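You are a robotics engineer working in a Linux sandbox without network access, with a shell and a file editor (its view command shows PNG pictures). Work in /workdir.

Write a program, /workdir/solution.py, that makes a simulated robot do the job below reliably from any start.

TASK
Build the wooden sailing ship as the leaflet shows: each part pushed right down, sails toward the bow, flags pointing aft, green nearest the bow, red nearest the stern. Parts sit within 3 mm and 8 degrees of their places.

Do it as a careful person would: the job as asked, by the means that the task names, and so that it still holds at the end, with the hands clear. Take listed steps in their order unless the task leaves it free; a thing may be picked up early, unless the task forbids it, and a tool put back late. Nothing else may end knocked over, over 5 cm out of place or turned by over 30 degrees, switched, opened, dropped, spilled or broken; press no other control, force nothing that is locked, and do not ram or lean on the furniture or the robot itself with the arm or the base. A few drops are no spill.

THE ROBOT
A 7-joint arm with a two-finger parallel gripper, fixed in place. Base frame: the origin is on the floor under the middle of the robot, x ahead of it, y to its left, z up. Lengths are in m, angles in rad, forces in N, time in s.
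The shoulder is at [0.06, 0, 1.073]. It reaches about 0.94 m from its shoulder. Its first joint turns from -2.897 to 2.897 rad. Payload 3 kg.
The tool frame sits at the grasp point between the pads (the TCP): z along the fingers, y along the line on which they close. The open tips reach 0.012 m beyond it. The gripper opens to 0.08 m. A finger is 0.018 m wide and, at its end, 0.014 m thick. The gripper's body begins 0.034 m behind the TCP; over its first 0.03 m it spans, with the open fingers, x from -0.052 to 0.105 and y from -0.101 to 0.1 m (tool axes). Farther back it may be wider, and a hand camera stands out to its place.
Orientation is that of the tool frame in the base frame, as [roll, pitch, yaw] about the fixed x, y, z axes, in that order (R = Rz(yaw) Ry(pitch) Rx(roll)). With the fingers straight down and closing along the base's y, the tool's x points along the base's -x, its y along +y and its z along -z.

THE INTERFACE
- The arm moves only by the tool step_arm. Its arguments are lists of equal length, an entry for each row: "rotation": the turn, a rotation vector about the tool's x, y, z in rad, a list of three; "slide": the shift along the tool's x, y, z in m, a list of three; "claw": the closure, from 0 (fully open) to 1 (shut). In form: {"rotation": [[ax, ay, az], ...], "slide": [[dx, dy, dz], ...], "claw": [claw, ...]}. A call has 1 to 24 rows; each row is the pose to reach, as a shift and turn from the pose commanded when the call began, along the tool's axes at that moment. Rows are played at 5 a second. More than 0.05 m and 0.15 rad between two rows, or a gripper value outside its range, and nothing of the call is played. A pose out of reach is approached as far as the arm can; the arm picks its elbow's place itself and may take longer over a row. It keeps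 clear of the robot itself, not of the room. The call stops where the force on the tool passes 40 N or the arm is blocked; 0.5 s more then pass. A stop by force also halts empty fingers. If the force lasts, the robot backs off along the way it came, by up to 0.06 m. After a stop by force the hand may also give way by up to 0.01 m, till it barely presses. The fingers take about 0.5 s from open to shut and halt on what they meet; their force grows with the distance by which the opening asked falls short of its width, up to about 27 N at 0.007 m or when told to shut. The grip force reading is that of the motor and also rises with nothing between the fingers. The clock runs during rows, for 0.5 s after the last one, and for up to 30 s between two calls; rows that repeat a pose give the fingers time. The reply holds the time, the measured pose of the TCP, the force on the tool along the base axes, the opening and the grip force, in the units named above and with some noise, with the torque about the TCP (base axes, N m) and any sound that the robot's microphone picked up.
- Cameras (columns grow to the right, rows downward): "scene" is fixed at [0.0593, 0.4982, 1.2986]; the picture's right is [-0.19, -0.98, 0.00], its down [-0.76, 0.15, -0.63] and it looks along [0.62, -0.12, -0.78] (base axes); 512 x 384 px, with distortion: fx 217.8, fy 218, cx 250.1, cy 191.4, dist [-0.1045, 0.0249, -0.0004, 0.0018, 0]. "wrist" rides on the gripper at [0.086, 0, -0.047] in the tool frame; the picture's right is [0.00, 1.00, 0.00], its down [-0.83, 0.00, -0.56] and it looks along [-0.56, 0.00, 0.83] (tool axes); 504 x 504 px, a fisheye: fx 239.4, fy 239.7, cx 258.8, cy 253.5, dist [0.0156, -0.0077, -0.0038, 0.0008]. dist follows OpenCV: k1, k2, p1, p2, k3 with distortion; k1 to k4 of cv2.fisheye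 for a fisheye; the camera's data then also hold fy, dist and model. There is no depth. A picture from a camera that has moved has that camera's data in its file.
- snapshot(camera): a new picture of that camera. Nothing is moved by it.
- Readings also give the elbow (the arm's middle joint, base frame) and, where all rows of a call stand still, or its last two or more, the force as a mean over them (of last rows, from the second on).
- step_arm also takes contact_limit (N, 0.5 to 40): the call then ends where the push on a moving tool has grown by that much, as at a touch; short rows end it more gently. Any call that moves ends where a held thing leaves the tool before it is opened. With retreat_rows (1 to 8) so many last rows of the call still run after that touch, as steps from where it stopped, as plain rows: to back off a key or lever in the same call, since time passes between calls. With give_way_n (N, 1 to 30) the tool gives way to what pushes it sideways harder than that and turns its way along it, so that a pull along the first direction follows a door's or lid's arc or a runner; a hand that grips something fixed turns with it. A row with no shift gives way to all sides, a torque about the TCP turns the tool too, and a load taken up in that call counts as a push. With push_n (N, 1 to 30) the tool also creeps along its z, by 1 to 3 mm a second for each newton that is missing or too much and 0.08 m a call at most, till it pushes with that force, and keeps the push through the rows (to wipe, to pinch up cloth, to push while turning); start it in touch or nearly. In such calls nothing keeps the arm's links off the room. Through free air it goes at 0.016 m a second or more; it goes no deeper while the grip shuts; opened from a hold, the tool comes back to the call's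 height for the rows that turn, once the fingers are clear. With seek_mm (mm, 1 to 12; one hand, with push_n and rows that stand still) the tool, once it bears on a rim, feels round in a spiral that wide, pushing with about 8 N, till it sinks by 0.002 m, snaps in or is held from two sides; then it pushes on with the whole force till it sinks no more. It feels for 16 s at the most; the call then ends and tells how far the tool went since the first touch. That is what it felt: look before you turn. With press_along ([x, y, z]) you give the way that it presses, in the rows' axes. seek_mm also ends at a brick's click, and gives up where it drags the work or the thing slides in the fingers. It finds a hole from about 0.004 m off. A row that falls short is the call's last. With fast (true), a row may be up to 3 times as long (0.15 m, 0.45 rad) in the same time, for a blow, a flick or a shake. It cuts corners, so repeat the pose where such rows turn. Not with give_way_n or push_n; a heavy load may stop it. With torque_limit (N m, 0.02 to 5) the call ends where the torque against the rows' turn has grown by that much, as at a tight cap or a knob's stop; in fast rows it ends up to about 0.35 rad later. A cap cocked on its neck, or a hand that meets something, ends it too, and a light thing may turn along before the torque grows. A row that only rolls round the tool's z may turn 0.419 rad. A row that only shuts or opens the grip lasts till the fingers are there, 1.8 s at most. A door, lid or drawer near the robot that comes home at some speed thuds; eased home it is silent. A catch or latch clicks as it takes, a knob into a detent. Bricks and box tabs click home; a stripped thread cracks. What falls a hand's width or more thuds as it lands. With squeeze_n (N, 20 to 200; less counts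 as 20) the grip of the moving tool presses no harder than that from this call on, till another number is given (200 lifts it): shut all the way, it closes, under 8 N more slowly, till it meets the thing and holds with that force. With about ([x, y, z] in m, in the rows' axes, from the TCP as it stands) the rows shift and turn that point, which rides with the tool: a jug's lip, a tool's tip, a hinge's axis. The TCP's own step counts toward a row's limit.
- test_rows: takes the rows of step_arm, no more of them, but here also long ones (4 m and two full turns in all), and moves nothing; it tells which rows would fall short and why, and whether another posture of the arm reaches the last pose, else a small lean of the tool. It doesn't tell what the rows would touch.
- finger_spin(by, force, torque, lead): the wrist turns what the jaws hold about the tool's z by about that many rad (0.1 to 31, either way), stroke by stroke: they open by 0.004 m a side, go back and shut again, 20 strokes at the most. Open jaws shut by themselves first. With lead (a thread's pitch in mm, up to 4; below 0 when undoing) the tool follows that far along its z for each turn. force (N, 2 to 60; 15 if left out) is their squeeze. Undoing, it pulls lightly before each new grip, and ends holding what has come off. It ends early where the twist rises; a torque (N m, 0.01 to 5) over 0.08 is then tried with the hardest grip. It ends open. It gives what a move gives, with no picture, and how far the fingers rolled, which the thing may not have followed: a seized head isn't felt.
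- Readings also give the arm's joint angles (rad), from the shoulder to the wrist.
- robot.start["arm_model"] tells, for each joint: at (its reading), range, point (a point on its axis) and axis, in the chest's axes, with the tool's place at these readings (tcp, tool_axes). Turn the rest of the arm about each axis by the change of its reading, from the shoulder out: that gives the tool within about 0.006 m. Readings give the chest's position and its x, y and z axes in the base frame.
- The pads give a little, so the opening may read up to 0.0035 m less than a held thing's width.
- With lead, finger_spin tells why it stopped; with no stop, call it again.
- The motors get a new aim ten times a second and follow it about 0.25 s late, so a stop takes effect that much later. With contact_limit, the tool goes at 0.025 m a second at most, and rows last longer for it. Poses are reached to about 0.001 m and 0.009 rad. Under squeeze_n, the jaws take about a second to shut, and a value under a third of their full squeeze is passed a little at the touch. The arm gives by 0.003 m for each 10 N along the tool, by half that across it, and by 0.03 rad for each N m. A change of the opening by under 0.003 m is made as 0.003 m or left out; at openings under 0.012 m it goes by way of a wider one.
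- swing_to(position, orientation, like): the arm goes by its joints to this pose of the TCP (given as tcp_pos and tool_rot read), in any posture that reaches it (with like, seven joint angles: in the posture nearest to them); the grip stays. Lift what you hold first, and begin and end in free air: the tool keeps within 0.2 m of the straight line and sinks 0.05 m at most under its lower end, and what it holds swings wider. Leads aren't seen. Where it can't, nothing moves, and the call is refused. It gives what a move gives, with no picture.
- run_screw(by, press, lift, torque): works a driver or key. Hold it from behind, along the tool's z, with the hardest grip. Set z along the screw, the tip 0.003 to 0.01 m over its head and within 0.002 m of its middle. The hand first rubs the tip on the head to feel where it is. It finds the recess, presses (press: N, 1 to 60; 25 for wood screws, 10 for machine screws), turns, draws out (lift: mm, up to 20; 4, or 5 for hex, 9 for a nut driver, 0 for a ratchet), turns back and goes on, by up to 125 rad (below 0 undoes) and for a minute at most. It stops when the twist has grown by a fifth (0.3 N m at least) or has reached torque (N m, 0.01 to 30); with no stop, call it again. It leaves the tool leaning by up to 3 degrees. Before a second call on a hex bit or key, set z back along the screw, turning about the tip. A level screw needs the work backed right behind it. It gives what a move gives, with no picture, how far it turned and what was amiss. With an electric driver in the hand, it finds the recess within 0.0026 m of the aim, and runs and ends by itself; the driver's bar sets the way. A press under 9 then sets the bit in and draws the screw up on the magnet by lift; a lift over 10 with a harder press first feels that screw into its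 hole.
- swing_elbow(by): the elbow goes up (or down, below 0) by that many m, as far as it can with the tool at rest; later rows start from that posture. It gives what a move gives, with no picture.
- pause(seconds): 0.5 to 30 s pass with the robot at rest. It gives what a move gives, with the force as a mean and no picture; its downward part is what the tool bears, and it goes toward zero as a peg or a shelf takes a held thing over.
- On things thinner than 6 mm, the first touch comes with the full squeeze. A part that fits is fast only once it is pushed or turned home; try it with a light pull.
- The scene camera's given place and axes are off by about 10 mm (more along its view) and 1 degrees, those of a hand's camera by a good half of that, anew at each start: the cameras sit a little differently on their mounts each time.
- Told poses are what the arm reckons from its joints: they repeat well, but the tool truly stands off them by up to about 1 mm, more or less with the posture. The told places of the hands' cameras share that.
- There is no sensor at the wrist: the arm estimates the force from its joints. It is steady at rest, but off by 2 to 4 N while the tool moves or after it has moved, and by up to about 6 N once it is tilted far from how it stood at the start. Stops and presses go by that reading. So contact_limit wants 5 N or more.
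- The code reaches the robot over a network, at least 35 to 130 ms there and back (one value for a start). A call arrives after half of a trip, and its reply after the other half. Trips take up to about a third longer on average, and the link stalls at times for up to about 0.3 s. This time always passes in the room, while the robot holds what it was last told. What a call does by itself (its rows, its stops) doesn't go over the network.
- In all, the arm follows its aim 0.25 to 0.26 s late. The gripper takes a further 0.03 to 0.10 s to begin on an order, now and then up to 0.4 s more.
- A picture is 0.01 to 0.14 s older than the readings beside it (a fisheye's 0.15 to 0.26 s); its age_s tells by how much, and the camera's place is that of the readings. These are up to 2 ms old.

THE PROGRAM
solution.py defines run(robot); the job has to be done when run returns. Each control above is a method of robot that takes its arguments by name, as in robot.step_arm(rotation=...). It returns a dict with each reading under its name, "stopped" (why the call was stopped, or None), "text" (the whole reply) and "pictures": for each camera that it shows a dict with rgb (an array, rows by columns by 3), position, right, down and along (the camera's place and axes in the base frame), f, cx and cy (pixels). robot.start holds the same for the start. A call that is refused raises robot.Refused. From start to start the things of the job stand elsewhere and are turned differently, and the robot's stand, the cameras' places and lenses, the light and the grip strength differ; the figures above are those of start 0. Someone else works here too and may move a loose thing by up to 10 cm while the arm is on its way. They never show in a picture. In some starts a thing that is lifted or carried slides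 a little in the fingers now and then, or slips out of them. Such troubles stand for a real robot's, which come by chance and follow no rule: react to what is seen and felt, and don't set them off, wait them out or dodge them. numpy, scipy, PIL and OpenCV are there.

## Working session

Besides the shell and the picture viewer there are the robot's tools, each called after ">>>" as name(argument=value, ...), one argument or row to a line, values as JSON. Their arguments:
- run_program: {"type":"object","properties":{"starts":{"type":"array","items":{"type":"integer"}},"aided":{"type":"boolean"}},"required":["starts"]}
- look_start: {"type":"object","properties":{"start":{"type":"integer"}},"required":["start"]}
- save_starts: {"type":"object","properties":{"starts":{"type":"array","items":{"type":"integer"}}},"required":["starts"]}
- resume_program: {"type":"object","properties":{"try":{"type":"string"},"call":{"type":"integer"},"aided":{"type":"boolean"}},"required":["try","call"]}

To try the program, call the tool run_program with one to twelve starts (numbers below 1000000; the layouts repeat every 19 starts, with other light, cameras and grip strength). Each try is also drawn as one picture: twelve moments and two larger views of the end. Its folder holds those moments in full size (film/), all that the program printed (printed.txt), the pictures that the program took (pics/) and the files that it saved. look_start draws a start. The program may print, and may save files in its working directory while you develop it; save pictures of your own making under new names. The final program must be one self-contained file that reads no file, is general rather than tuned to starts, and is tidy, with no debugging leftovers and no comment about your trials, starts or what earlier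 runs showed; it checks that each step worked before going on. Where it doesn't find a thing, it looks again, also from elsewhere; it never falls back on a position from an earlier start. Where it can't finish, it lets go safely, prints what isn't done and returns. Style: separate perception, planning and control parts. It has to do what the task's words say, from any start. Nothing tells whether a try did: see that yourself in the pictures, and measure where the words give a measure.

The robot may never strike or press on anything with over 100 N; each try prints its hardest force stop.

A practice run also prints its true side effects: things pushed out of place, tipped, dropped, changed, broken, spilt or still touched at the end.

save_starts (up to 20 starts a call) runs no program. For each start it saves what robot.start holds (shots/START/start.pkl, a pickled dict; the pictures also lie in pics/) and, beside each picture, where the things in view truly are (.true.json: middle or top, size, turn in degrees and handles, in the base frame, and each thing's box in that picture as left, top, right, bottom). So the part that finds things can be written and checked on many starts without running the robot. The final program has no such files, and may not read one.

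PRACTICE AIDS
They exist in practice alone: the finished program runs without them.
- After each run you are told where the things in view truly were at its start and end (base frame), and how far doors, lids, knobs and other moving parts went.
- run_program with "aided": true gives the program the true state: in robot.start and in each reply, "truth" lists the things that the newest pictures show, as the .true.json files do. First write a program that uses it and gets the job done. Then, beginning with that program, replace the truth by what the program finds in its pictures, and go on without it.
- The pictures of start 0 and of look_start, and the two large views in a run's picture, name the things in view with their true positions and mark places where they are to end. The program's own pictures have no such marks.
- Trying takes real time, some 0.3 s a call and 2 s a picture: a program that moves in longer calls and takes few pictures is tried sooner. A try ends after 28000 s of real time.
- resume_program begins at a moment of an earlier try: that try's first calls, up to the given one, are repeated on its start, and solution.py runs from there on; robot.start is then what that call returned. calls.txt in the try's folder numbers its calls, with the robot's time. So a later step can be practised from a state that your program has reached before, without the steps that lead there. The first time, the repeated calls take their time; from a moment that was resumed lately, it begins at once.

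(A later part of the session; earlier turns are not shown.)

```bash
cd /workdir; sed -n 78,110p runs/034_start231/log.txt | cut -c1-260; echo; sed -n 160,200p runs/034_start237/log.txt | cut -c1-200; echo; sed -n 340,470p runs/034_start230/log.txt | grep -v checkpoint | cut -c1-170
```

```text
 409 c273 p93   held 0.88 square [0.3 -0.4 0.0|-0.0 0.1 0.0] 
 414 c277 p95   base 0.73 [0.1 -0.3 0.3|0.0 -0.0 -0.1] held 0.77 
 416 c280 p96   base 0.70 [0.1 -0.7 0.9|0.0 -0.1 -0.1] held 0.71 
 421 c284 p96   press 6 short -0.8 [0.3 0. ] [ 0.3 -0.3] [-0.  -0.1] [ 1.3 -0.1] [1.0, 1.0, 1.7]
 422 c285 p96   press 14 short -0.8 [ 1.3 -0.1] [-0.1, 2.1, 2.8]
 430 c293 p98   SEATED cannon to starboard
 430 c293 p98   sits cannon@621,128 0.56 2 [-0.3 -0.4 -0.0|0.7 -0.0 -0.3] 
 430 c293 p98 checkpoint cpu 150 mem 247/396
 430 c293 p98 MOVE cannon@543,160 -> cannon to port  6.3 w41 tilt 15
 444 c298 p100   seen 0.69 [-0.3 -0.6 -0.0|0.0 -0.0 0.3] 
 447 c301 p101   again 0.65 [-0.1 -0.1 -0.0|-0.0 -0.0 0.0]
 450 c304 p102   again 0.65 [-0.0 -0.0 0.0|0.0 0.0 0.0]
 452 c305 p102 STOP stopped in row 3: the force on the tool passed its limit at 40 N (the readings are from after the stop); the commanded pose is now the measured one [538.4 156.7 756.7|-172.9 -31.3 -22.8]
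 452 c306 p103   pinch 0.00 open 21.4 2 [-1.8 3.7 -0.5|-6.2 -0.0 23.4]
 455 c309 p104   held 0.87 askew [-1.5 2.9 -0.1|-6.3 -0.2 23.5] 
 470 c313 p105   SLID 0.39 0.70 [-0.1 0.0 0.5|-0.0 6.5 0.0] 
 488 c325 p108   laid cannon a73 r0@488,52 0.25 [-9.1 -5.7 11.9|-8.4 73.4 10.9] 
 488 c325 p108 checkpoint cpu 168 mem 247/396
 488 c325 p108 search [0.484769   0.0504684  0.75066523]
 502 c337 p114   sits cannon@621,128 0.62 4 [-0.1 -0.6 0.2|0.3 -1.0 -0.1] 
 502 c337 p114   sits lifeboat@650,228 0.75 3 [0.5 2.0 0.2|2.0 -0.4 -0.7] 
 502 c337 p114 found ['cannon@487,59'] lacking []
 502 c337 p114 checkpoint cpu 172 mem 247/396
 502 c337 p114 MOVE cannon@487,59 -> cannon to port direct 1.0 w16 tilt 0
 514 c342 p116   seen 0.67 [-0.8 0.8 -0.1|-0.0 -0.0 -0.3] 
 517 c345 p117   again 0.64 [-0.0 0.0 0.1|-0.0 -0.0 0.4]
 520 c348 p118   again 0.58 [-0.1 -0.2 0.4|-0.0 0.0 0.1]
 522 c350 p119   pinch 0.75 open 15.0 1 [0.1 0.2 -0.2|0.3 0.2 -0.1]
 525 c353 p120   held 0.69 square [-0.1 -0.2 -0.3|0.0 -0.1 -0.1] 
 530 c358 p122   base 0.66 [0.0 0.1 0.1|-0.0 -0.0 0.1] held 0.71 
 534 c361 p123   base 0.67 [0.2 0.5 0.7|0.0 -0.1 0.1] held 0.74 
 538 c365 p123   press 6 short 6.6 [0.1 1.3] [-0.5 -0.4] [0.2 0.1] [0.1 0.1] [-3.8, 2.0, 1.7]
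 539 c366 p123   press 14 short -0.4 [-0.9  0.3] [-1.3, 1.9, 0.6]

 652 c499 p161   again 0.70 [0.3 3.1 2.1|-0.0 -0.1 -0.0]
 653 c501 p162   pinch 0.47 open 17.7 1 [0.1 0.9 -0.5|-0.3 -0.5 0.1]
 657 c504 p163   held 0.71 square [0.6 -0.2 -1.6|-0.1 -0.3 0.1] 
 664 c509 p165   SLID 0.50 0.75 [0.5 -0.0 -2.6|0.0 -0.1 0.0] 
 688 c521 p168   laid large sail a-53 r0@258,579 0.60 [3.8 1.3 -8.4|-2.1 -3.4 -0.7] 
 688 c521 p168 checkpoint cpu 125 mem 227/406
 688 c521 p168 MOVE large sail a-53 r0@258,579 -> large sail in the middle direct 3.0 w18 tilt 18
 693 c525 p170   seen 0.57 [-1.8 -0.6 -0.7|-2.8 2.2 0.8] 
 697 c528 p171   again 0.49 [0.2 -1.3 -0.2|-3.3 -1.6 0.5]
 698 c529 p171   miss False 0.0272 [-0.9 -0.0 -20.7|-2.1 1.0 -1.0] [ 1.326  0.597 -0.044  2.084 -0.656  0.393  1.443]
 701 c531 p171 TROUBLE the fingers missed the part
 701 c531 p171 checkpoint cpu 128 mem 227/406
 701 c531 p171 MOVE large sail a-53 r-5@259,576 -> large sail in the middle direct 5.2 w18 tilt 18
 710 c536 p173   seen 0.57 [0.5 0.2 0.0|-0.7 1.0 -0.1] 
 714 c539 p174   again 0.48 [-0.0 -0.4 -0.6|0.1 -0.5 -0.0]
 716 c540 p174   miss False 0.0268 [-1.1 0.0 -21.7|-0.0 0.6 0.0] [ 1.33   0.602 -0.035  2.059 -0.646  0.456  1.463]
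 718 c542 p174 TROUBLE the fingers missed the part
 718 c542 p174 checkpoint cpu 134 mem 227/406
 718 c542 p174 MOVE large sail a-53 r-5@260,576 -> large sail in the middle direct 7.0 w18 tilt 18
 728 c547 p176   seen 0.59 [0.3 0.4 -0.3|0.3 0.9 -0.2] 
 732 c550 p177   again 0.49 [0.1 -0.4 -0.6|-0.5 -0.9 0.1]
 734 c551 p177   miss False 0.0271 [-0.4 0.9 -21.2|-0.3 0.3 -0.2] [ 1.325  0.604 -0.031  2.059 -0.658  0.45   1.471]
 737 c553 p177 TROUBLE the fingers missed the part
 737 c553 p177 checkpoint cpu 141 mem 227/406
 737 c553 p177 MOVE large sail a-53 r-5@260,576 -> large sail in the middle direct 8.9 w18 tilt 18
 749 c558 p179   seen 0.64 [1.8 -0.1 5.9|7.7 2.3 -1.3] 
 749 c558 p179 checkpoint cpu 150 mem 227/406
 749 c558 p179 MOVE large sail a-50 r0@256,577 -> large sail in the middle direct 2.7 w18 tilt 33
 760 c563 p181   seen 0.63 [-1.0 0.3 -0.5|0.1 -0.2 0.1] 
 760 c563 p181   hull 0.59 False [0.2 2.1 -0.0|-0.0 -0.0 -0.3]
 765 c566 p182   again 0.59 [0.7 -0.8 0.8|0.0 -0.1 -0.0]
 768 c569 p183   again 0.58 [0.1 0.0 0.0|-0.0 -0.1 0.0]
 770 c571 p184   pinch 0.91 open 17.5 1 [0.2 0.4 -0.4|-0.1 0.0 -0.2]
 773 c574 p185   held 0.89 square [0.8 -0.2 0.0|0.4 0.6 -0.2] 
 782 c578 p186   SLID 0.12 0.87 [-0.3 0.0 1.4|-0.2 -3.9 0.1] 
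 789 c585 p189   base 0.73 [-0.1 0.3 -1.2|0.1 0.1 0.0] held 0.89 
 793 c588 p190   SLID 0.21 0.91 [0.6 -0.1 1.4|-0.1 -1.8 0.1] 
 799 c593 p192   base 0.72 [-0.2 0.5 -0.9|0.2 0.2 -0.0] held 0.90 
 803 c596 p193   base 0.69 [-0.0 0.6 -0.6|0.1 -0.0 0.0] held 0.89 
 809 c600 p193   press 6 short 0.4 [-0.2 -0.2] [0.  0.4] [0.5 0.6] [0.2 0.6] [0.5, 1.4, 2.2]
 810 c601 p193   press 14 short 0.3 [0.2 0.6] [0.9, 1.7, 2.8]

1331 c965 p314 MOVE red flag@410,305 -> red flag direct 2.7 w15 tilt 9
1340 c969 p316   seen 0.82 [-0.4 0.0 0.5|0.0 -0.0 -0.9] 
1340 c969 p316   hull 0.71 False [-2.2 3.0 0.0|0.0 -0.0 -0.1]
1344 c972 p317   again 0.82 [-0.1 0.2 -0.1|0.0 -0.0 0.2]
1348 c975 p318   again 0.79 [-0.0 -0.1 0.2|0.1 -0.0 0.2]
1350 c977 p319   pinch 0.85 open 14.4 1 [-0.1 -0.8 -0.3|-0.0 -0.7 0.4]
1353 c980 p320   held 0.73 square [0.3 -0.1 -0.2|0.0 -1.0 -0.0] 
1356 c981 p320   SAYS heard: thud
1356 c981 p320 STOP stopped in row 6: the held thing left the tool; the commanded pose is now the measured one [416.8 371.9 996.5|-102.1 140.2 13.0]
1356 c981 p320 TROUBLE the part slipped out of the fingers
1356 c981 p320 search [0.4168 0.3719 0.9965]
1369 c993 p326   sits green flag@476,445 0.61 2 [-0.4 0.6 0.8|0.5 -1.6 0.6] 
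1369 c993 p326   sits small sail@346,574 0.86 2 [-1.5 0.5 1.0|0.4 0.2 -0.1] 
1369 c993 p326   sits small sail@413,507 0.70 2 [-0.4 0.5 1.2|0.1 -0.1 -0.5] 
1369 c993 p326   sits large sail@346,574 0.75 3 [-0.5 0.0 0.9|0.2 0.4 -0.4] 
1369 c993 p326   sits large sail@413,507 0.79 2 [-1.1 0.1 -0.3|-0.0 -0.4 -0.3] 
1369 c993 p326   sits large sail@484,436 0.78 2 [-0.8 0.1 1.1|0.0 0.1 0.2] 
1369 c993 p326   sits cannon@469,492 0.45 3 [1.1 -0.5 -0.1|-0.3 0.3 -0.9] 
1369 c993 p326   sits cannon@428,452 0.51 3 [-1.2 0.1 0.8|1.1 0.2 0.3] 
1369 c993 p326   sits lifeboat@378,543 0.69 2 [0.8 1.9 1.2|0.2 0.2 -0.1] 
1369 c993 p326 found ['red flag a-86 r-89@366,426'] lacking []
1369 c993 p326 MOVE yellow flag@209,568 -> yellow flag direct 3.7 w15 tilt 9
1393 c997 p328   seen 0.78 [0.5 0.3 0.7|-0.0 0.0 -0.2] 
1393 c997 p328   hull 0.72 False [-1.6 1.3 -0.0|0.0 0.0 0.1]
1397 c1000 p329   again 0.78 [0.0 0.0 -0.1|-0.0 -0.0 0.0]
1401 c1003 p330   again 0.73 [-0.0 -0.1 0.1|0.0 -0.0 0.0]
1403 c1005 p331   pinch 0.72 open 14.4 1 [0.2 0.1 -0.3|-0.3 0.1 -0.2]
1406 c1008 p332   held 0.71 square [1.3 -0.0 -1.1|-0.0 -0.3 0.0] 
1411 c1012 p334   base 0.66 [0.7 -0.8 0.1|-0.0 -0.0 -0.0] held 0.91 
1415 c1015 p335   base 0.68 [0.7 -0.8 -0.1|-0.0 -0.0 -0.0] held 0.84 
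1420 c1019 p335   press 6 short 1.1 [-1.  -0.1] [0.3 0.5] [ 0.1 -0.3] [-0.1 -0.1] [1.5, -1.4, 1.4]
1422 c1020 p335   press 14 short 0.9 [0.7 1. ] [-2.0, -1.7, 3.6]
1430 c1028 p337   SEATED yellow flag
1430 c1028 p337   sits yellow flag@405,515 0.79 2 [-1.0 1.3 0.9|-0.2 0.2 -0.8] 
1430 c1028 p337 search [0.36643546 0.42592034 0.74740671]
1473 c1040 p343   sits yellow flag@404,516 0.62 2 [0.3 0.7 0.7|0.9 -1.4 1.7] 
1473 c1040 p343   sits green flag@475,445 0.57 3 [-0.9 0.4 1.2|-0.8 0.7 0.2] 
1473 c1040 p343   sits small sail@346,575 0.77 3 [-0.9 0.5 1.4|0.1 0.1 0.0] 
1473 c1040 p343   sits small sail@413,508 0.76 2 [-0.4 0.2 0.8|0.3 0.0 -0.9] 
1473 c1040 p343   sits small sail@484,437 0.72 2 [-0.7 0.5 0.1|0.1 -0.3 -0.2] 
1473 c1040 p343   sits cannon@469,493 0.45 2 [0.7 0.0 -0.4|-1.4 -0.5 -0.1] 
1473 c1040 p343   sits cannon@428,452 0.47 3 [-0.5 -0.4 0.8|-0.3 2.2 0.2] 
1473 c1040 p343   sits lifeboat@378,543 0.46 2 [0.9 -1.2 0.5|0.5 -0.7 -1.1] 
1473 c1040 p343 found ['red flag a-101 r-89@367,426'] lacking []
1473 c1040 p343 MOVE red flag a-101 r-89@367,426 -> None  7.1 w34 tilt 30
1509 c1044 p345   seen 0.81 [0.7 0.0 -0.1|0.0 -0.3 0.0] 
1523 c1048 p345   nipped 0.0 [-0.5, -1.0, 0.4]
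1527 c1049 p345   dragged [-0.4 -0.7 -2.2|0.1 -0.3 0.0] 0.0 [1.1, -2.0, -0.9]
1530 c1051 p345 search [0.27720011 0.42624188 0.7472517 ]
1534 c1053 p346   elbow [-0.55   1.03   1.607  2.531 -1.199  1.164  0.806]
1539 c1056 p347   elbow [ 0.372  0.614  0.997  2.075 -0.459  1.136  0.559]
1550 c1065 p351   sits small sail@412,508 0.65 2 [0.4 0.6 0.4|0.2 -0.9 -0.8] 
1550 c1065 p351   sits large sail@345,574 0.76 2 [-0.3 1.0 -1.1|0.2 -0.1 -0.5] 
1550 c1065 p351   sits large sail@412,508 0.70 2 [-0.3 0.6 -0.3|0.2 -0.2 -0.7] 
1550 c1065 p351   sits cannon@468,493 0.45 3 [0.3 -1.8 -0.5|-1.1 0.3 -0.1] 
1550 c1065 p351   sits cannon@427,452 0.49 4 [-0.5 0.4 -0.6|0.1 2.3 -0.3] 
1550 c1065 p351   sits lifeboat@377,543 0.60 3 [0.4 1.4 0.8|-1.0 -0.4 -0.7] 
1550 c1065 p351 found ['red flag a-125 r-89@380,427'] lacking []
1550 c1065 p351 MOVE red flag a-125 r-89@380,427 -> None  7.6 w37 tilt 30
1588 c1070 p353   seen 0.58 [-0.3 -0.4 -0.2|0.0 0.7 0.0] 
1596 c1072 p353 TOUCH [59.9 -0.5 -106.8|0.7 0.2 -0.0] [ 0.648  0.154  0.188  2.429 -1.295  0.182 -1.585] [-1.6, -2.0, 3.2]
1597 c1073 p353 TROUBLE something is in the way
1597 c1073 p353 MOVE red flag a-119 r-89@380,427 -> None  7.5 w37 tilt 30
1638 c1079 p355   seen 0.82 [0.8 0.1 -0.4|0.0 -0.1 -0.0] 
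1645 c1081 p355 TOUCH [-58.2 -1.0 -101.7|0.4 0.2 0.3] [ 0.367  0.19   0.475  2.414 -1.356  0.237  1.581] [-1.5, -0.7, -1.3]
1647 c1082 p355 TROUBLE something is in the way
1721 c1125 p376   sits small sail@346,575 0.73 3 [-0.6 0.2 1.3|0.0 0.7 -0.0] 
1721 c1125 p376   sits small sail@484,437 0.69 2 [-0.3 0.3 1.0|-0.1 -0.2 -0.3] 
1721 c1125 p376   sits cannon@469,493 0.43 2 [0.3 -0.2 1.4|-3.4 -0.4 0.4] 
1721 c1125 p376   sits cannon@428,452 0.58 2 [-0.5 -0.3 -0.6|-0.6 0.7 1.0] 
1721 c1125 p376   sits helm@311,610 0.41 3 [1.0 -0.5 -0.4|0.3 -2.1 -0.2] 
1721 c1125 p376   sits lifeboat@378,543 0.48 2 [0.3 -0.8 -3.0|2.0 -0.8 2.8] 
1721 c1125 p376 found ['red flag a-159 r-24@726,14'] lacking []
1721 c1125 p376 search [0.72631207 0.01448879 0.75628803]
1768 c1138 p382 found [] lacking ['red flag']
1819 c1180 p403   sits green flag@475,446 0.66 2 [0.5 0.3 1.0|0.1 -0.9 0.3] 
1819 c1180 p403   sits small sail@346,575 0.79 2 [-0.0 0.2 1.0|0.2 0.2 0.2] 
1819 c1180 p403   sits small sail@413,508 0.74 3 [0.5 -0.2 0.8|0.4 -1.0 2.2] 
1819 c1180 p403   sits cannon@468,493 0.46 2 [-0.3 0.0 2.1|-3.3 -4.3 0.4] 
1819 c1180 p403   sits cannon@428,453 0.57 3 [0.2 -0.7 0.3|-0.7 -0.1 0.1] 
1819 c1180 p403   sits helm@311,610 0.47 3 [0.2 -0.4 -0.6|-0.8 -2.5 1.1] 
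1819 c1180 p403 found ['red flag a-77 r-89@380,427'] lacking []
1819 c1180 p403 MOVE red flag a-77 r-89@380,427 -> None  7.4 w37 tilt 30
1819 c1180 p403   elbow [ 1.26   0.754  0.674  1.525 -0.518  1.049  1.023]
1856 c1185 p405   seen 0.77 [0.2 0.0 -0.2|-0.0 1.0 0.0] 
1872 c1189 p405   nipped 0.0355 [0.4, -0.5, -1.4]
1876 c1190 p405   dragged [-1.6 -0.3 -1.7|0.0 0.1 -0.1] 0.0355 [-0.4, -1.6, -0.2]
1880 c1192 p405 search [0.29077134 0.42708581 0.74735126]
1883 c1194 p406   elbow [-0.559  0.967  1.595  2.517 -1.161  1.114  0.792]
1897 c1201 p409   elbow [ 0.206  0.497  1.028  1.752 -0.347  1.564  0.271]
1903 c1206 p411   sits green flag@475,446 0.64 2 [0.5 0.8 0.8|-0.1 0.2 -1.4] 
1903 c1206 p411   sits small sail@345,575 0.74 3 [-0.2 1.0 0.8|-0.1 0.1 -0.1] 
1903 c1206 p411   sits small sail@412,508 0.68 2 [0.2 0.5 0.1|0.2 -0.8 -0.7] 
1903 c1206 p411   sits large sail@345,575 0.78 2 [0.5 0.9 -0.1|0.0 0.2 -0.5] 
1903 c1206 p411   sits cannon@468,493 0.50 2 [0.0 -0.5 1.0|-0.4 -2.0 0.2] 
1903 c1206 p411   sits cannon@427,452 0.48 4 [0.1 0.6 -1.0|-0.0 2.1 -0.5] 
1903 c1206 p411   sits lifeboat@377,543 0.58 3 [-0.0 -1.2 0.3|-2.1 -0.6 -0.5] 
1903 c1206 p411 found ['red flag a-154 r-89@290,427'] lacking []
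1903 c1206 p411 MOVE red flag a-154 r-89@290,427 -> red flag  8.7 w31 tilt 45
1917 c1210 p413   seen 0.78 [-0.3 -0.4 0.1|0.0 -0.4 0.0] 
1924 c1213 p414   again 0.77 [-0.2 -0.2 -0.3|0.0 0.2 0.0]
1928 c1216 p415   again 0.76 [-0.1 0.1 -0.1|0.0 0.3 0.0]
1930 c1218 p416   pinch 0.79 open 20.5 1 [-0.4 0.3 -0.1|1.3 2.7 -2.2]
1933 c1221 p417   held 0.84 askew [-0.6 0.2 -0.1|1.1 2.6 -2.0] 
1959 c1233 p420   laid red flag a-23 r-89@260,414 0.80 [1.4 -0.4 -1.8|0.0 -0.5 -0.0] 
1959 c1233 p420 MOVE red flag a-23 r-89@260,414 -> red flag  7.1 w15 tilt 45
1967 c1237 p422   seen 0.79 [0.1 0.4 0.3|-0.0 -0.4 0.0] 
1967 c1237 p422 MOVE red flag a-158 r-89@259,414 -> red flag  7.1 w15 tilt 45
1973 c1241 p424   seen 0.80 [-0.1 0.2 -0.2|-0.0 0.1 -0.0] 
1977 c1244 p425   again 0.77 [-0.1 -0.0 0.1|0.0 -0.2 -0.0]
1980 c1247 p426   again 0.72 [-0.2 -0.1 0.1|0.0 0.0 -0.0]
1982 c1249 p427   pinch 0.75 open 14.7 1 [-0.0 -0.1 -0.1|0.2 0.3 -0.0]
1986 c1252 p428   held 0.83 square [-0.4 -0.1 -0.1|-0.0 0.3 0.0] 
```

```bash
cd /workdir; cat tmp/sheet.py; python tmp/sheet.py 034 231 100 106 1 460; cat src/g_grasp.py
```

```text
import sys,glob,cv2,numpy as np
run,s,a,b=sys.argv[1],sys.argv[2],int(sys.argv[3]),int(sys.argv[4]); step=int(sys.argv[5]) if len(sys.argv)>5 else 1; size=int(sys.argv[6]) if len(sys.argv)>6 else 170
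fs=sorted(glob.glob(f'/workdir/runs/{run}_start{s}/pics/*_wrist.png'),key=lambda f:int(f.split('/')[-1].split('_')[0]))
ims=[]
for k in range(a,min(b,len(fs)),step):
    im=cv2.resize(cv2.imread(fs[k])[130:450,100:420],(size,size),interpolation=cv2.INTER_AREA); cv2.putText(im,'%d/%s'%(k,fs[k].split('/')[-1].split('_')[0]),(2,14),0,0.5,(255,0,0),2); ims.append(im)
n=1400//size
while len(ims)%n: ims.append(np.zeros_like(ims[0]))
cv2.imwrite('/workdir/tmp/v.png',np.vstack([np.hstack(ims[i:i+n]) for i in range(0,len(ims),n)]))


# =============================================================================
# Planning: grasps
# =============================================================================

MOST_TILT = 56 * DEG
FINGER_TIP = 11.5 * MM
PAD_GAP = 4.5 * MM
MOVE_COST = 3.0  # what it costs to put a part down and take it anew; a cost of 1 is a slight risk


class Grasps:
    """Ways to hold a part: the tool's poses in the part's frame, the widths between the pads, and their costs."""

    def __init__(self, poses, widths, costs):
        self.poses, self.widths, self.costs = np.reshape(poses, (-1, 4, 4)), np.array(widths), np.array(costs)

    def __len__(self):
        return len(self.costs)

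    def only(self, picks):
        return Grasps(self.poses[picks], self.widths[picks], self.costs[picks])


def pad_places(shape, block, axis, R, slack=0.0):
    """Good places for the TCP, with widths and costs, when the tool is turned by R and pinches this block along the axis.

    slack tells how far the rest of the shape may stand out between the pads.
    """
    middle, size = block.mean(1), np.ptp(block, axis=1)
    width, first, second = size @ np.abs(R[:, 1]) + 2 * slack, (axis + 1) % 3, (axis + 2) % 3
    face = np.zeros((11, 11, 3))
    face[..., first], face[..., second] = np.meshgrid(*[np.linspace(-5, 5, 11) / 11 * size[k] for k in (first, second)])
    face, points = face.reshape(-1, 3) @ R, (shape.rough - middle) @ R
    beyond, finger = np.abs(points[:, 1]) - width / 2, PAD_GAP + 16 * MM + np.clip(-0.8 * points[:, 2] - 5 * MM, 0, 12 * MM)
    proud = np.r_[points[(beyond > 0.5 * MM) & (beyond < finger) & (np.abs(points[:, 0]) < 25 * MM)], [(1, 1, 1)]]
    sides, depths = (g.reshape(-1, 1) * MM for g in np.meshgrid(np.arange(-10, 11, 2), np.arange(-20, 4, 1.25)))
    touch = (np.abs(face[:, 0] - sides) < 8.9 * MM) & (np.abs(face[:, 2] - depths - 1.8 * MM) < 7.8 * MM)
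    area = touch.mean(1) * size[first] * size[second] / MM ** 2 + 1e-6
    contact = touch @ face / np.maximum(touch.sum(1, keepdims=True), 1)
    finger_room = np.maximum(np.abs(proud[:, 0] - sides) - 9.5 * MM, proud[:, 2] - depths - FINGER_TIP).min(1)
    palm_room = points[:, 2].min() - depths[:, 0] + 34 * MM
    lever = np.linalg.norm((middle + contact @ R.T)[:, :2], axis=1)
    off_pad = np.hypot(contact[:, 0] - sides[:, 0], contact[:, 2] - depths[:, 0] - 1.8 * MM)
    costs = ((60 / area) ** 2 + 0.3 * (np.minimum(lever, 15 * MM) / (10 * MM)) ** 2 + 0.5 * (off_pad / (10 * MM)) ** 2
             + np.clip(1 - finger_room / (4 * MM), 0, 9) ** 2 + np.clip(1 - palm_room / (10 * MM), 0, 9) ** 2)
    costs[(area < 35) | (finger_room < 1.2 * MM) | (palm_room < 3 * MM) | (width > 0.078 - 2 * PAD_GAP)] = np.inf
    table = costs.reshape(-1, 11)
    row, column = np.unravel_index(table.argmin(), table.shape)
    shallower = [r * 11 + table[r].argmin() for r in range(row + 1)]
    aside = [table[:, c].argmin() * 11 + c for c in (column - 4, column - 2, column + 2, column + 4) if 0 <= c < 11]
    return [(pose(R * flip, middle + R @ (sides[k, 0], 0, depths[k, 0])), width, costs[k])
            for k in shallower + aside if costs[k] < min(3, costs.min() + 1.5) for flip in ((1, 1, 1), (-1, -1, 1))]


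def blocks(pinches):
    return [(extents(*block) * MM, "xyz".index(axis)) for *block, axes in pinches for axis in axes]


@functools.cache
def grasps_of(kind):
    """The grasps that hold the part squarely, by two flat faces; flaps are taken from the foot's side only."""
    rows = []
    for pinches, least in ((kind.pinches, -2), (kind.flaps, 0.94)):
        for (block, axis), angle in itertools.product(blocks(pinches), np.arange(0, 360, 9)):
            R = turn(np.eye(3)[axis] * angle * DEG) @ np.roll(np.eye(3), axis - 1, 0)
            rows += pad_places(kind.shape, block, axis, R) if R[2, 2] > least else []
    return Grasps(*zip(*rows))


def rough_grasps(thing):
    """Grasps at any heading that will do to shift the part, and what they become as the pads turn it square between them."""
    rows, kind = [(np.eye(4), np.eye(4), 0, np.inf)], thing.kind
    holds = [(*block, most_skew * DEG, risk)
             for pinches, most_skew, risk in ((kind.pinches, 47, 0), (kind.ends, 47, 0.5), (kind.flaps, 10, 0.5))
             for block in blocks(pinches)]
    for yaw, lean, roll in itertools.product(np.arange(0, 180, 10), np.arange(-45, 46, 15), (0, -13, 13)):
        R = thing.pose[:3, :3].T @ Rotation.from_euler("ZYX", (yaw, lean, roll), degrees=True).as_matrix() @ TOOL_DOWN
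        for block, axis, most_skew, risk in holds:
            skew = np.arccos(min(abs(R[axis, 1]), 1))
            if skew < most_skew:
                swing = skew * np.linalg.norm(kind.shape.outmost - block.mean(1), axis=1).max()
                extra = risk + (skew / (45 * DEG)) ** 2 + (swing / 0.035) ** 2 + abs(lean) * DEG * skew + abs(roll) / 20
                squaring = np.r_[0, 0, 0, turn_vector(aligning(R[:, 1], np.eye(3)[axis] * np.sign(R[axis, 1])))]
                places = pad_places(kind.shape, block, axis, R, min(5 * MM, 12 * MM * skew))
                rows += [(T, nudged(T, squaring, block.mean(1)), width, cost + extra) for T, width, cost in places]
    open_poses, shut_poses, widths, costs = map(np.array, zip(*rows))
    fit_in = np.isfinite(costs + posture_cost(thing.pose @ open_poses, widths))
    return [Grasps(poses, widths, costs).only(fit_in) for poses in (open_poses, shut_poses)]


def squared(kind, at):
    """The pose in which the pads will hold the part: a round one that lies rolls until its peg is square between them."""
    if not lying_spar(kind, at):
        return at
    return at @ pose(turn(EZ * ((heading(at[2, :3]) + np.pi / 4) % (np.pi / 2) - np.pi / 4)))


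def tilt_cost(tools):
    """The cost of leaning the tool; infinite where it leans too far."""
    tilts = np.arccos(np.clip(-tools[..., 2, 2], -1, 1))
    return np.where(tilts < MOST_TILT, (tilts / (42 * DEG)) ** 2, np.inf)


def hand_bottom(tools, widths):
    """The lowest height to which the hand reaches, less the room that it should keep."""
    up, height = tools[..., 2, :3], tools[..., 2, 3]
    tips = FINGER_TIP * -up[..., 2] + 9 * MM * np.abs(up[..., 0]) + (widths / 2 + PAD_GAP + 14 * MM) * np.abs(up[..., 1])
    return height + np.minimum(-tips - 1.2 * MM, (up @ PALM.outmost.T).min(-1) - 5 * MM)


def posture_cost(tools, widths):
    return np.where(hand_bottom(tools, widths) > BENCH_Z, tilt_cost(tools), np.inf)


@functools.cache
def toppling(kind):
    """A table of the part's sides; for each, the rest that it comes to when let go with that side up, and how doubtful that is.

    A part that is nearly balanced may stay as it is.
    """
    steps = np.arange(3000) + 0.5
    heights, angles = 1 - steps / 1500, steps * np.pi * (3 - np.sqrt(5))
    ups = np.c_[np.sqrt(1 - heights ** 2)[:, None] * np.c_[np.cos(angles), np.sin(angles)], heights]
    arms, rolled, rests = kind.shape.outmost - kind.centre, ups, np.array([T[2, :3] for T, _ in kind.rests])
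    for _ in range(150):
        foot = arms[(rolled @ arms.T).argmin(1)]
        lever = foot - rolled * np.sum(foot * rolled, 1, keepdims=True)
        rolled = unit(rolled + 1.5 * DEG * unit(lever) * (np.linalg.norm(lever, axis=1, keepdims=True) > 2 * MM))
    table, outcomes = cKDTree(ups), (rolled @ rests.T).argmax(1)
    return table, outcomes, angle_between(rolled[table.query(ups, 24)[1]], rests[outcomes, None]).max(1)


LEANING = np.array([pose(turn(EY * angle * DEG) @ TOOL_DOWN) for angle in range(-55, 56, 5)])


def lay_options(kind, grasps):
    """For each grasp and each lean of the tool: the part's height over the bench when it is let go, its rest and the cost."""
    ups = np.einsum("lk,gjk->lgj", LEANING[:, 2, :3], grasps.poses[:, :3, :3])
    touching = np.array([-(up @ kind.shape.outmost.T).min(1) for up in ups])
    heights = np.maximum(touching, -np.sum(ups * grasps.poses[:, :3, 3], 2) - hand_bottom(LEANING[:, None], grasps.widths))
    table, outcomes, doubts = toppling(kind)
    nearest = table.query(ups)[1]
    rests, rest_rows = outcomes[nearest], np.array([T[2] for T, _ in kind.rests])
    fall = heights + ups @ kind.centre - (rest_rows @ (*kind.centre, 1))[rests]
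    on_belly = (rest_rows[:, 0] < -0.1) & (kind in SAILS)
    margins = np.array([margin for _, margin in kind.rests])
    on_end = (margins < 5 * DEG) & (np.abs(rest_rows[:, 2]) > 0.9)
    shaky = np.minimum(ramp(margins, 10 * DEG, 5 * DEG), 1) + 20 * (on_belly | on_end)
    costs = (tilt_cost(LEANING[:, None]) + fall / (10 * MM) + ramp(fall, 0.015, 0.025) + angle_between(ups, rest_rows[rests, :3])
             + 6 * doubts[nearest] + shaky[rests])
    costs[fall > 0.035] = np.inf
    flaps = by_flap(kind, grasps)
    rests[:, flaps], costs[:, flaps] = leaning_rest(kind), 1.0
    return heights.T, rests.T, costs.T


def at_rest_about(at, rest, point):
    """The pose in that rest which is nearest to this one, with the point of the part kept over its place."""
    R = aligning(at[:3, :3] @ rest[2, :3], EZ) @ at[:3, :3]
    return pose(R, (*(apply(at, point) - R @ point)[:2], BENCH_Z + rest[2, 3]))


def toppled(kind, at, rest):
    """The pose that a part takes when it topples over its lowest corner into that rest."""
    return at_rest_about(at, rest, kind.shape.outmost[np.argmin(kind.shape.outmost @ at[2, :3])])


@functools.lru_cache(30)
def makeshifts_at(kind, place):
    grasps, shut = rough_grasps(Thing(kind, np.frombuffer(place).reshape(4, 4)))
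    return grasps, *lay_options(kind, shut)[1:]


def makeshifts(thing):
    """The rough grasps for a part as it lies, with the rests that they lead to and the costs of that."""
    return makeshifts_at(thing.kind, thing.pose.tobytes())


def leaning_rest(kind):
    """The number of the rest from which a part is easily taken: it stands or, like a sail on its foot and its hub, leans back."""
    return np.argmax([T[2, :3] @ (1, 0, 1) for T, _ in kind.rests])


def on_its_back(kind, at):
    """Whether the part is a sail that stands on the back of its hub, from where a push tips it into its leaning rest."""
    return kind in SAILS and at[2, 0] > 0.75 and at[2, 2] < 0.35


def by_flap(kind, grasps):
    """Which of the grasps hold a sail by the foot of its cloth, as is needed to roll it over."""
    return (kind in SAILS) & (grasps.poses[:, 2, 3] < -12 * MM) & (grasps.poses[:, 2, 2] > 0.9)


def on_hub_edge(grasp):
    """The pose of a sail that hangs by its flap and stands on the back edge of its hub, tipped as far as the hand allows."""
    for angle in range(220, 200, -2):
        at = pose(turn(EY * angle * DEG)) @ pose(None, (16.9 * MM, 0, -12 * MM))
        if hand_bottom(at @ grasp.poses[0], grasp.widths[0]) > 2 * MM:
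            break
    return at


def rolling_path(grasp):
    """The tool's poses and openings that roll over a sail which stands on the edge of its hub, in the sail's frame.

    The fingers open step by step, while the tip of the one on the cloth's front leads it round the edge and down.
    """
    sail, front = on_hub_edge(grasp), np.sign(grasp.poses[0, 0, 1]) * EY / 2
    held, path = sail @ grasp.poses[0], [(grasp.poses[0], grasp.widths[0], 0)]
    tip = apply(held, front * grasp.widths[0] + FINGER_TIP * EZ)
    tips = [turn(EY * angle * DEG) @ tip for angle in (10, 23, 37, 52)]
    tips += [(x * MM, tip[1], z * MM) for x, z in ((36, 37), (48, 28))]
    for tip, width, back in zip(tips, np.multiply((13, 21, 32, 44, 50, 50), MM), range(4, 28, 4)):
        R = turn(EY * -back * DEG) @ held[:3, :3]
        path.append((inverse(sail) @ pose(R, tip - R @ (front * width + FINGER_TIP * EZ)), width, 0))
    return Grasps(*zip(*path))


def tipping_push(sail):
    """The pose into which the sail is tipped, and paths of the shut fingers that do it, for the ways the tool may face.

    A sail that leans on its yard is pushed at the hub; one that stands straight is pressed at the foot of its cloth.
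    """
    way, paths = unit(np.cross(sail.pose[:3, 1], EZ)), []
    if abs(sail.pose[2, 1]) > 0.25:
        spot, side, spacing, steps = (8 * MM, 0, 12 * MM), 1, 90, ((-8, -8), (18, -3))
    else:
        spot, side, spacing, steps = (21 * MM, 0, sail.shape.corners[:, 2].min() + 10 * MM), -1, 30, ((-8, 7), (14, -12))
    for angle in np.arange(0, 360, spacing) * DEG:
        R = turn(EZ * (heading(way) + angle)) @ TOOL_DOWN
        edge = FINGER_TIP * R[:, 2] + side * way * (np.abs(level(angle)) @ (9, 13, 0)) * MM
        paths.append([pose(R, apply(sail.pose, spot) - edge + (ahead * way + up * EZ) * MM) for ahead, up in steps])
    return toppled(sail.kind, sail.pose, sail.kind.rests[leaning_rest(sail.kind)][0]), paths


def nips(thing):
    """Grasps that take whatever bit of the part comes between the pads; they do only to drag it."""
    skin, rows = apply(thing.pose, thing.shape.rough), [(np.eye(4), 0, np.inf)]
    for yaw, lean in itertools.product(np.arange(0, 360, 15) * DEG, LEANING[[2, 5, 11, 17, 20]]):
        R = turn(EZ * yaw) @ lean[:3, :3]
        points, lowest = skin @ R, 2 * BENCH_Z + 0.5 * MM - hand_bottom(pose(R, BENCH_Z * EZ), 0)
        for spot in thinned(np.c_[skin[:, :2], np.maximum(skin[:, 2], lowest)], 0.012) @ R:
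            x, y, z = (points - spot).T
            between_jaws = (np.abs(x) < 11 * MM) & (z < FINGER_TIP + 2 * MM) & (np.abs(y) < 0.05)
            on_pads = (np.abs(x) < 7 * MM) & (np.abs(z - 2 * MM) < 7 * MM) & between_jaws
            if on_pads.sum() > 5 and z.min() > -0.028 and 5 * MM < (width := np.ptp(y[between_jaws])) < 0.068:
                at = pose(R, R @ (spot + EY * (y[between_jaws].min() + width / 2)))
                rows.append((inverse(thing.pose) @ at, width, 10 / on_pads.sum() + (width - np.ptp(y[on_pads])) / (5 * MM)))
    return Grasps(*zip(*rows))


@functools.cache
def regrasp_tables(kind):
    """The costs of taking the part from each rest with each grasp, and where each grasp can lay it at what cost."""
    grasps = grasps_of(kind)
    taking = [grasps.costs + posture_cost(squared(kind, shifted(T, BENCH_Z * EZ)) @ grasps.poses, grasps.widths)
              for T, _ in kind.rests]
    return np.array(taking), *lay_options(kind, grasps)[1:]


def regrasp_values(kind, finishing):
    """From the cost of finishing with each grasp: the cost from each rest on, and from each grasp on by way of a rest.

    From a rest that allows no square grasp, the part has to be tipped over or turned in a rough one.
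    """
    taking, rests, laying = regrasp_tables(kind)
    by_rest, righting = np.inf, np.where(np.isfinite(taking).any(1), np.inf, 7 * MOVE_COST)
    righting[[on_its_back(kind, T) for T, _ in kind.rests]] = MOVE_COST
    for _ in range(4):
        from_rest = (taking + np.minimum(finishing, by_rest)).min(1)
        from_rest = np.minimum(from_rest, righting + from_rest[leaning_rest(kind)])
        by_rest = (laying + from_rest[rests]).min(1) + MOVE_COST
    return from_rest, by_rest
```

View /workdir/tmp/v.png

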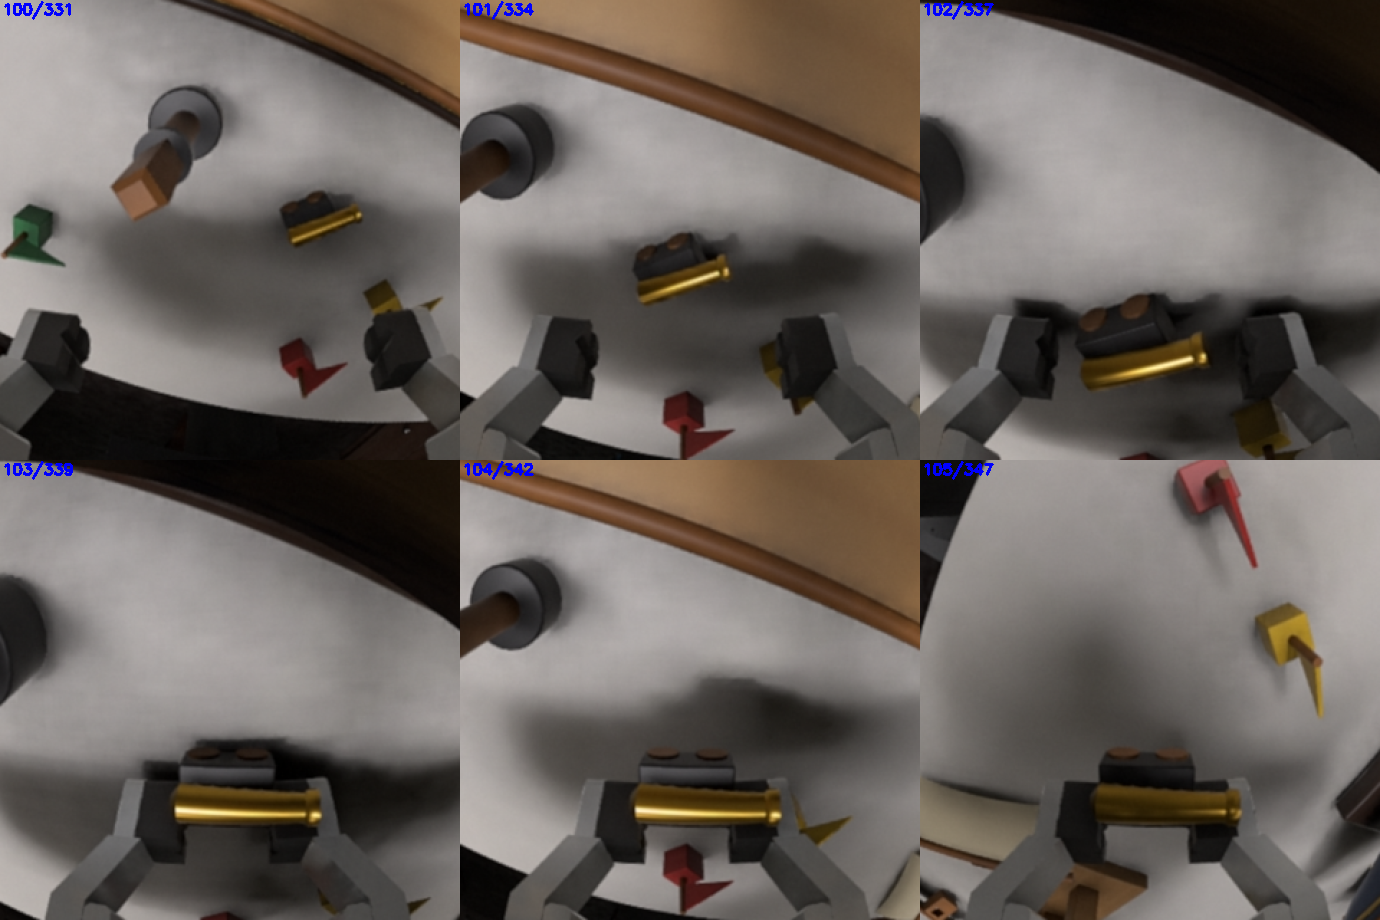

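```bash
cd /workdir; cat tmp/ends.py; python - <<'E'
import cv2,glob,numpy as np
ims=[]
for s in range(229,238):
    fs=sorted(glob.glob(f'/workdir/runs/034_start{s}/film/*')); 
    if s==229: print([f.split('/')[-1] for f in fs], cv2.imread(f'/workdir/runs/034_start{s}/film.png').shape)
E
python tmp/ends.py 034 229 230 231
```

```text
import sys,glob,cv2,numpy as np
run=sys.argv[1]; rows=[]
for s in sys.argv[2:]:
    fs=sorted(glob.glob(f'/workdir/runs/{run}_start{s}/pics/*_wrist.png'),key=lambda f:int(f.split('/')[-1].split('_')[0]))
    ims=[cv2.imread(f)[40:400,40:480] for f in (fs[-6],fs[-4],fs[-2])]
    cv2.putText(ims[0],s,(5,25),0,0.8,(0,255,255),2); rows.append(np.hstack(ims))
cv2.imwrite('/workdir/tmp/v.png',np.vstack(rows))
['00_0s.png', '01_42s.png', '02_77s.png', '03_169s.png', '04_238s.png', '05_334s.png', '06_462s.png', '07_642s.png', '08_871s.png', '09_1082s.png', '10_1267s.png', '11_1475s.png'] (1000, 1280, 3)
```

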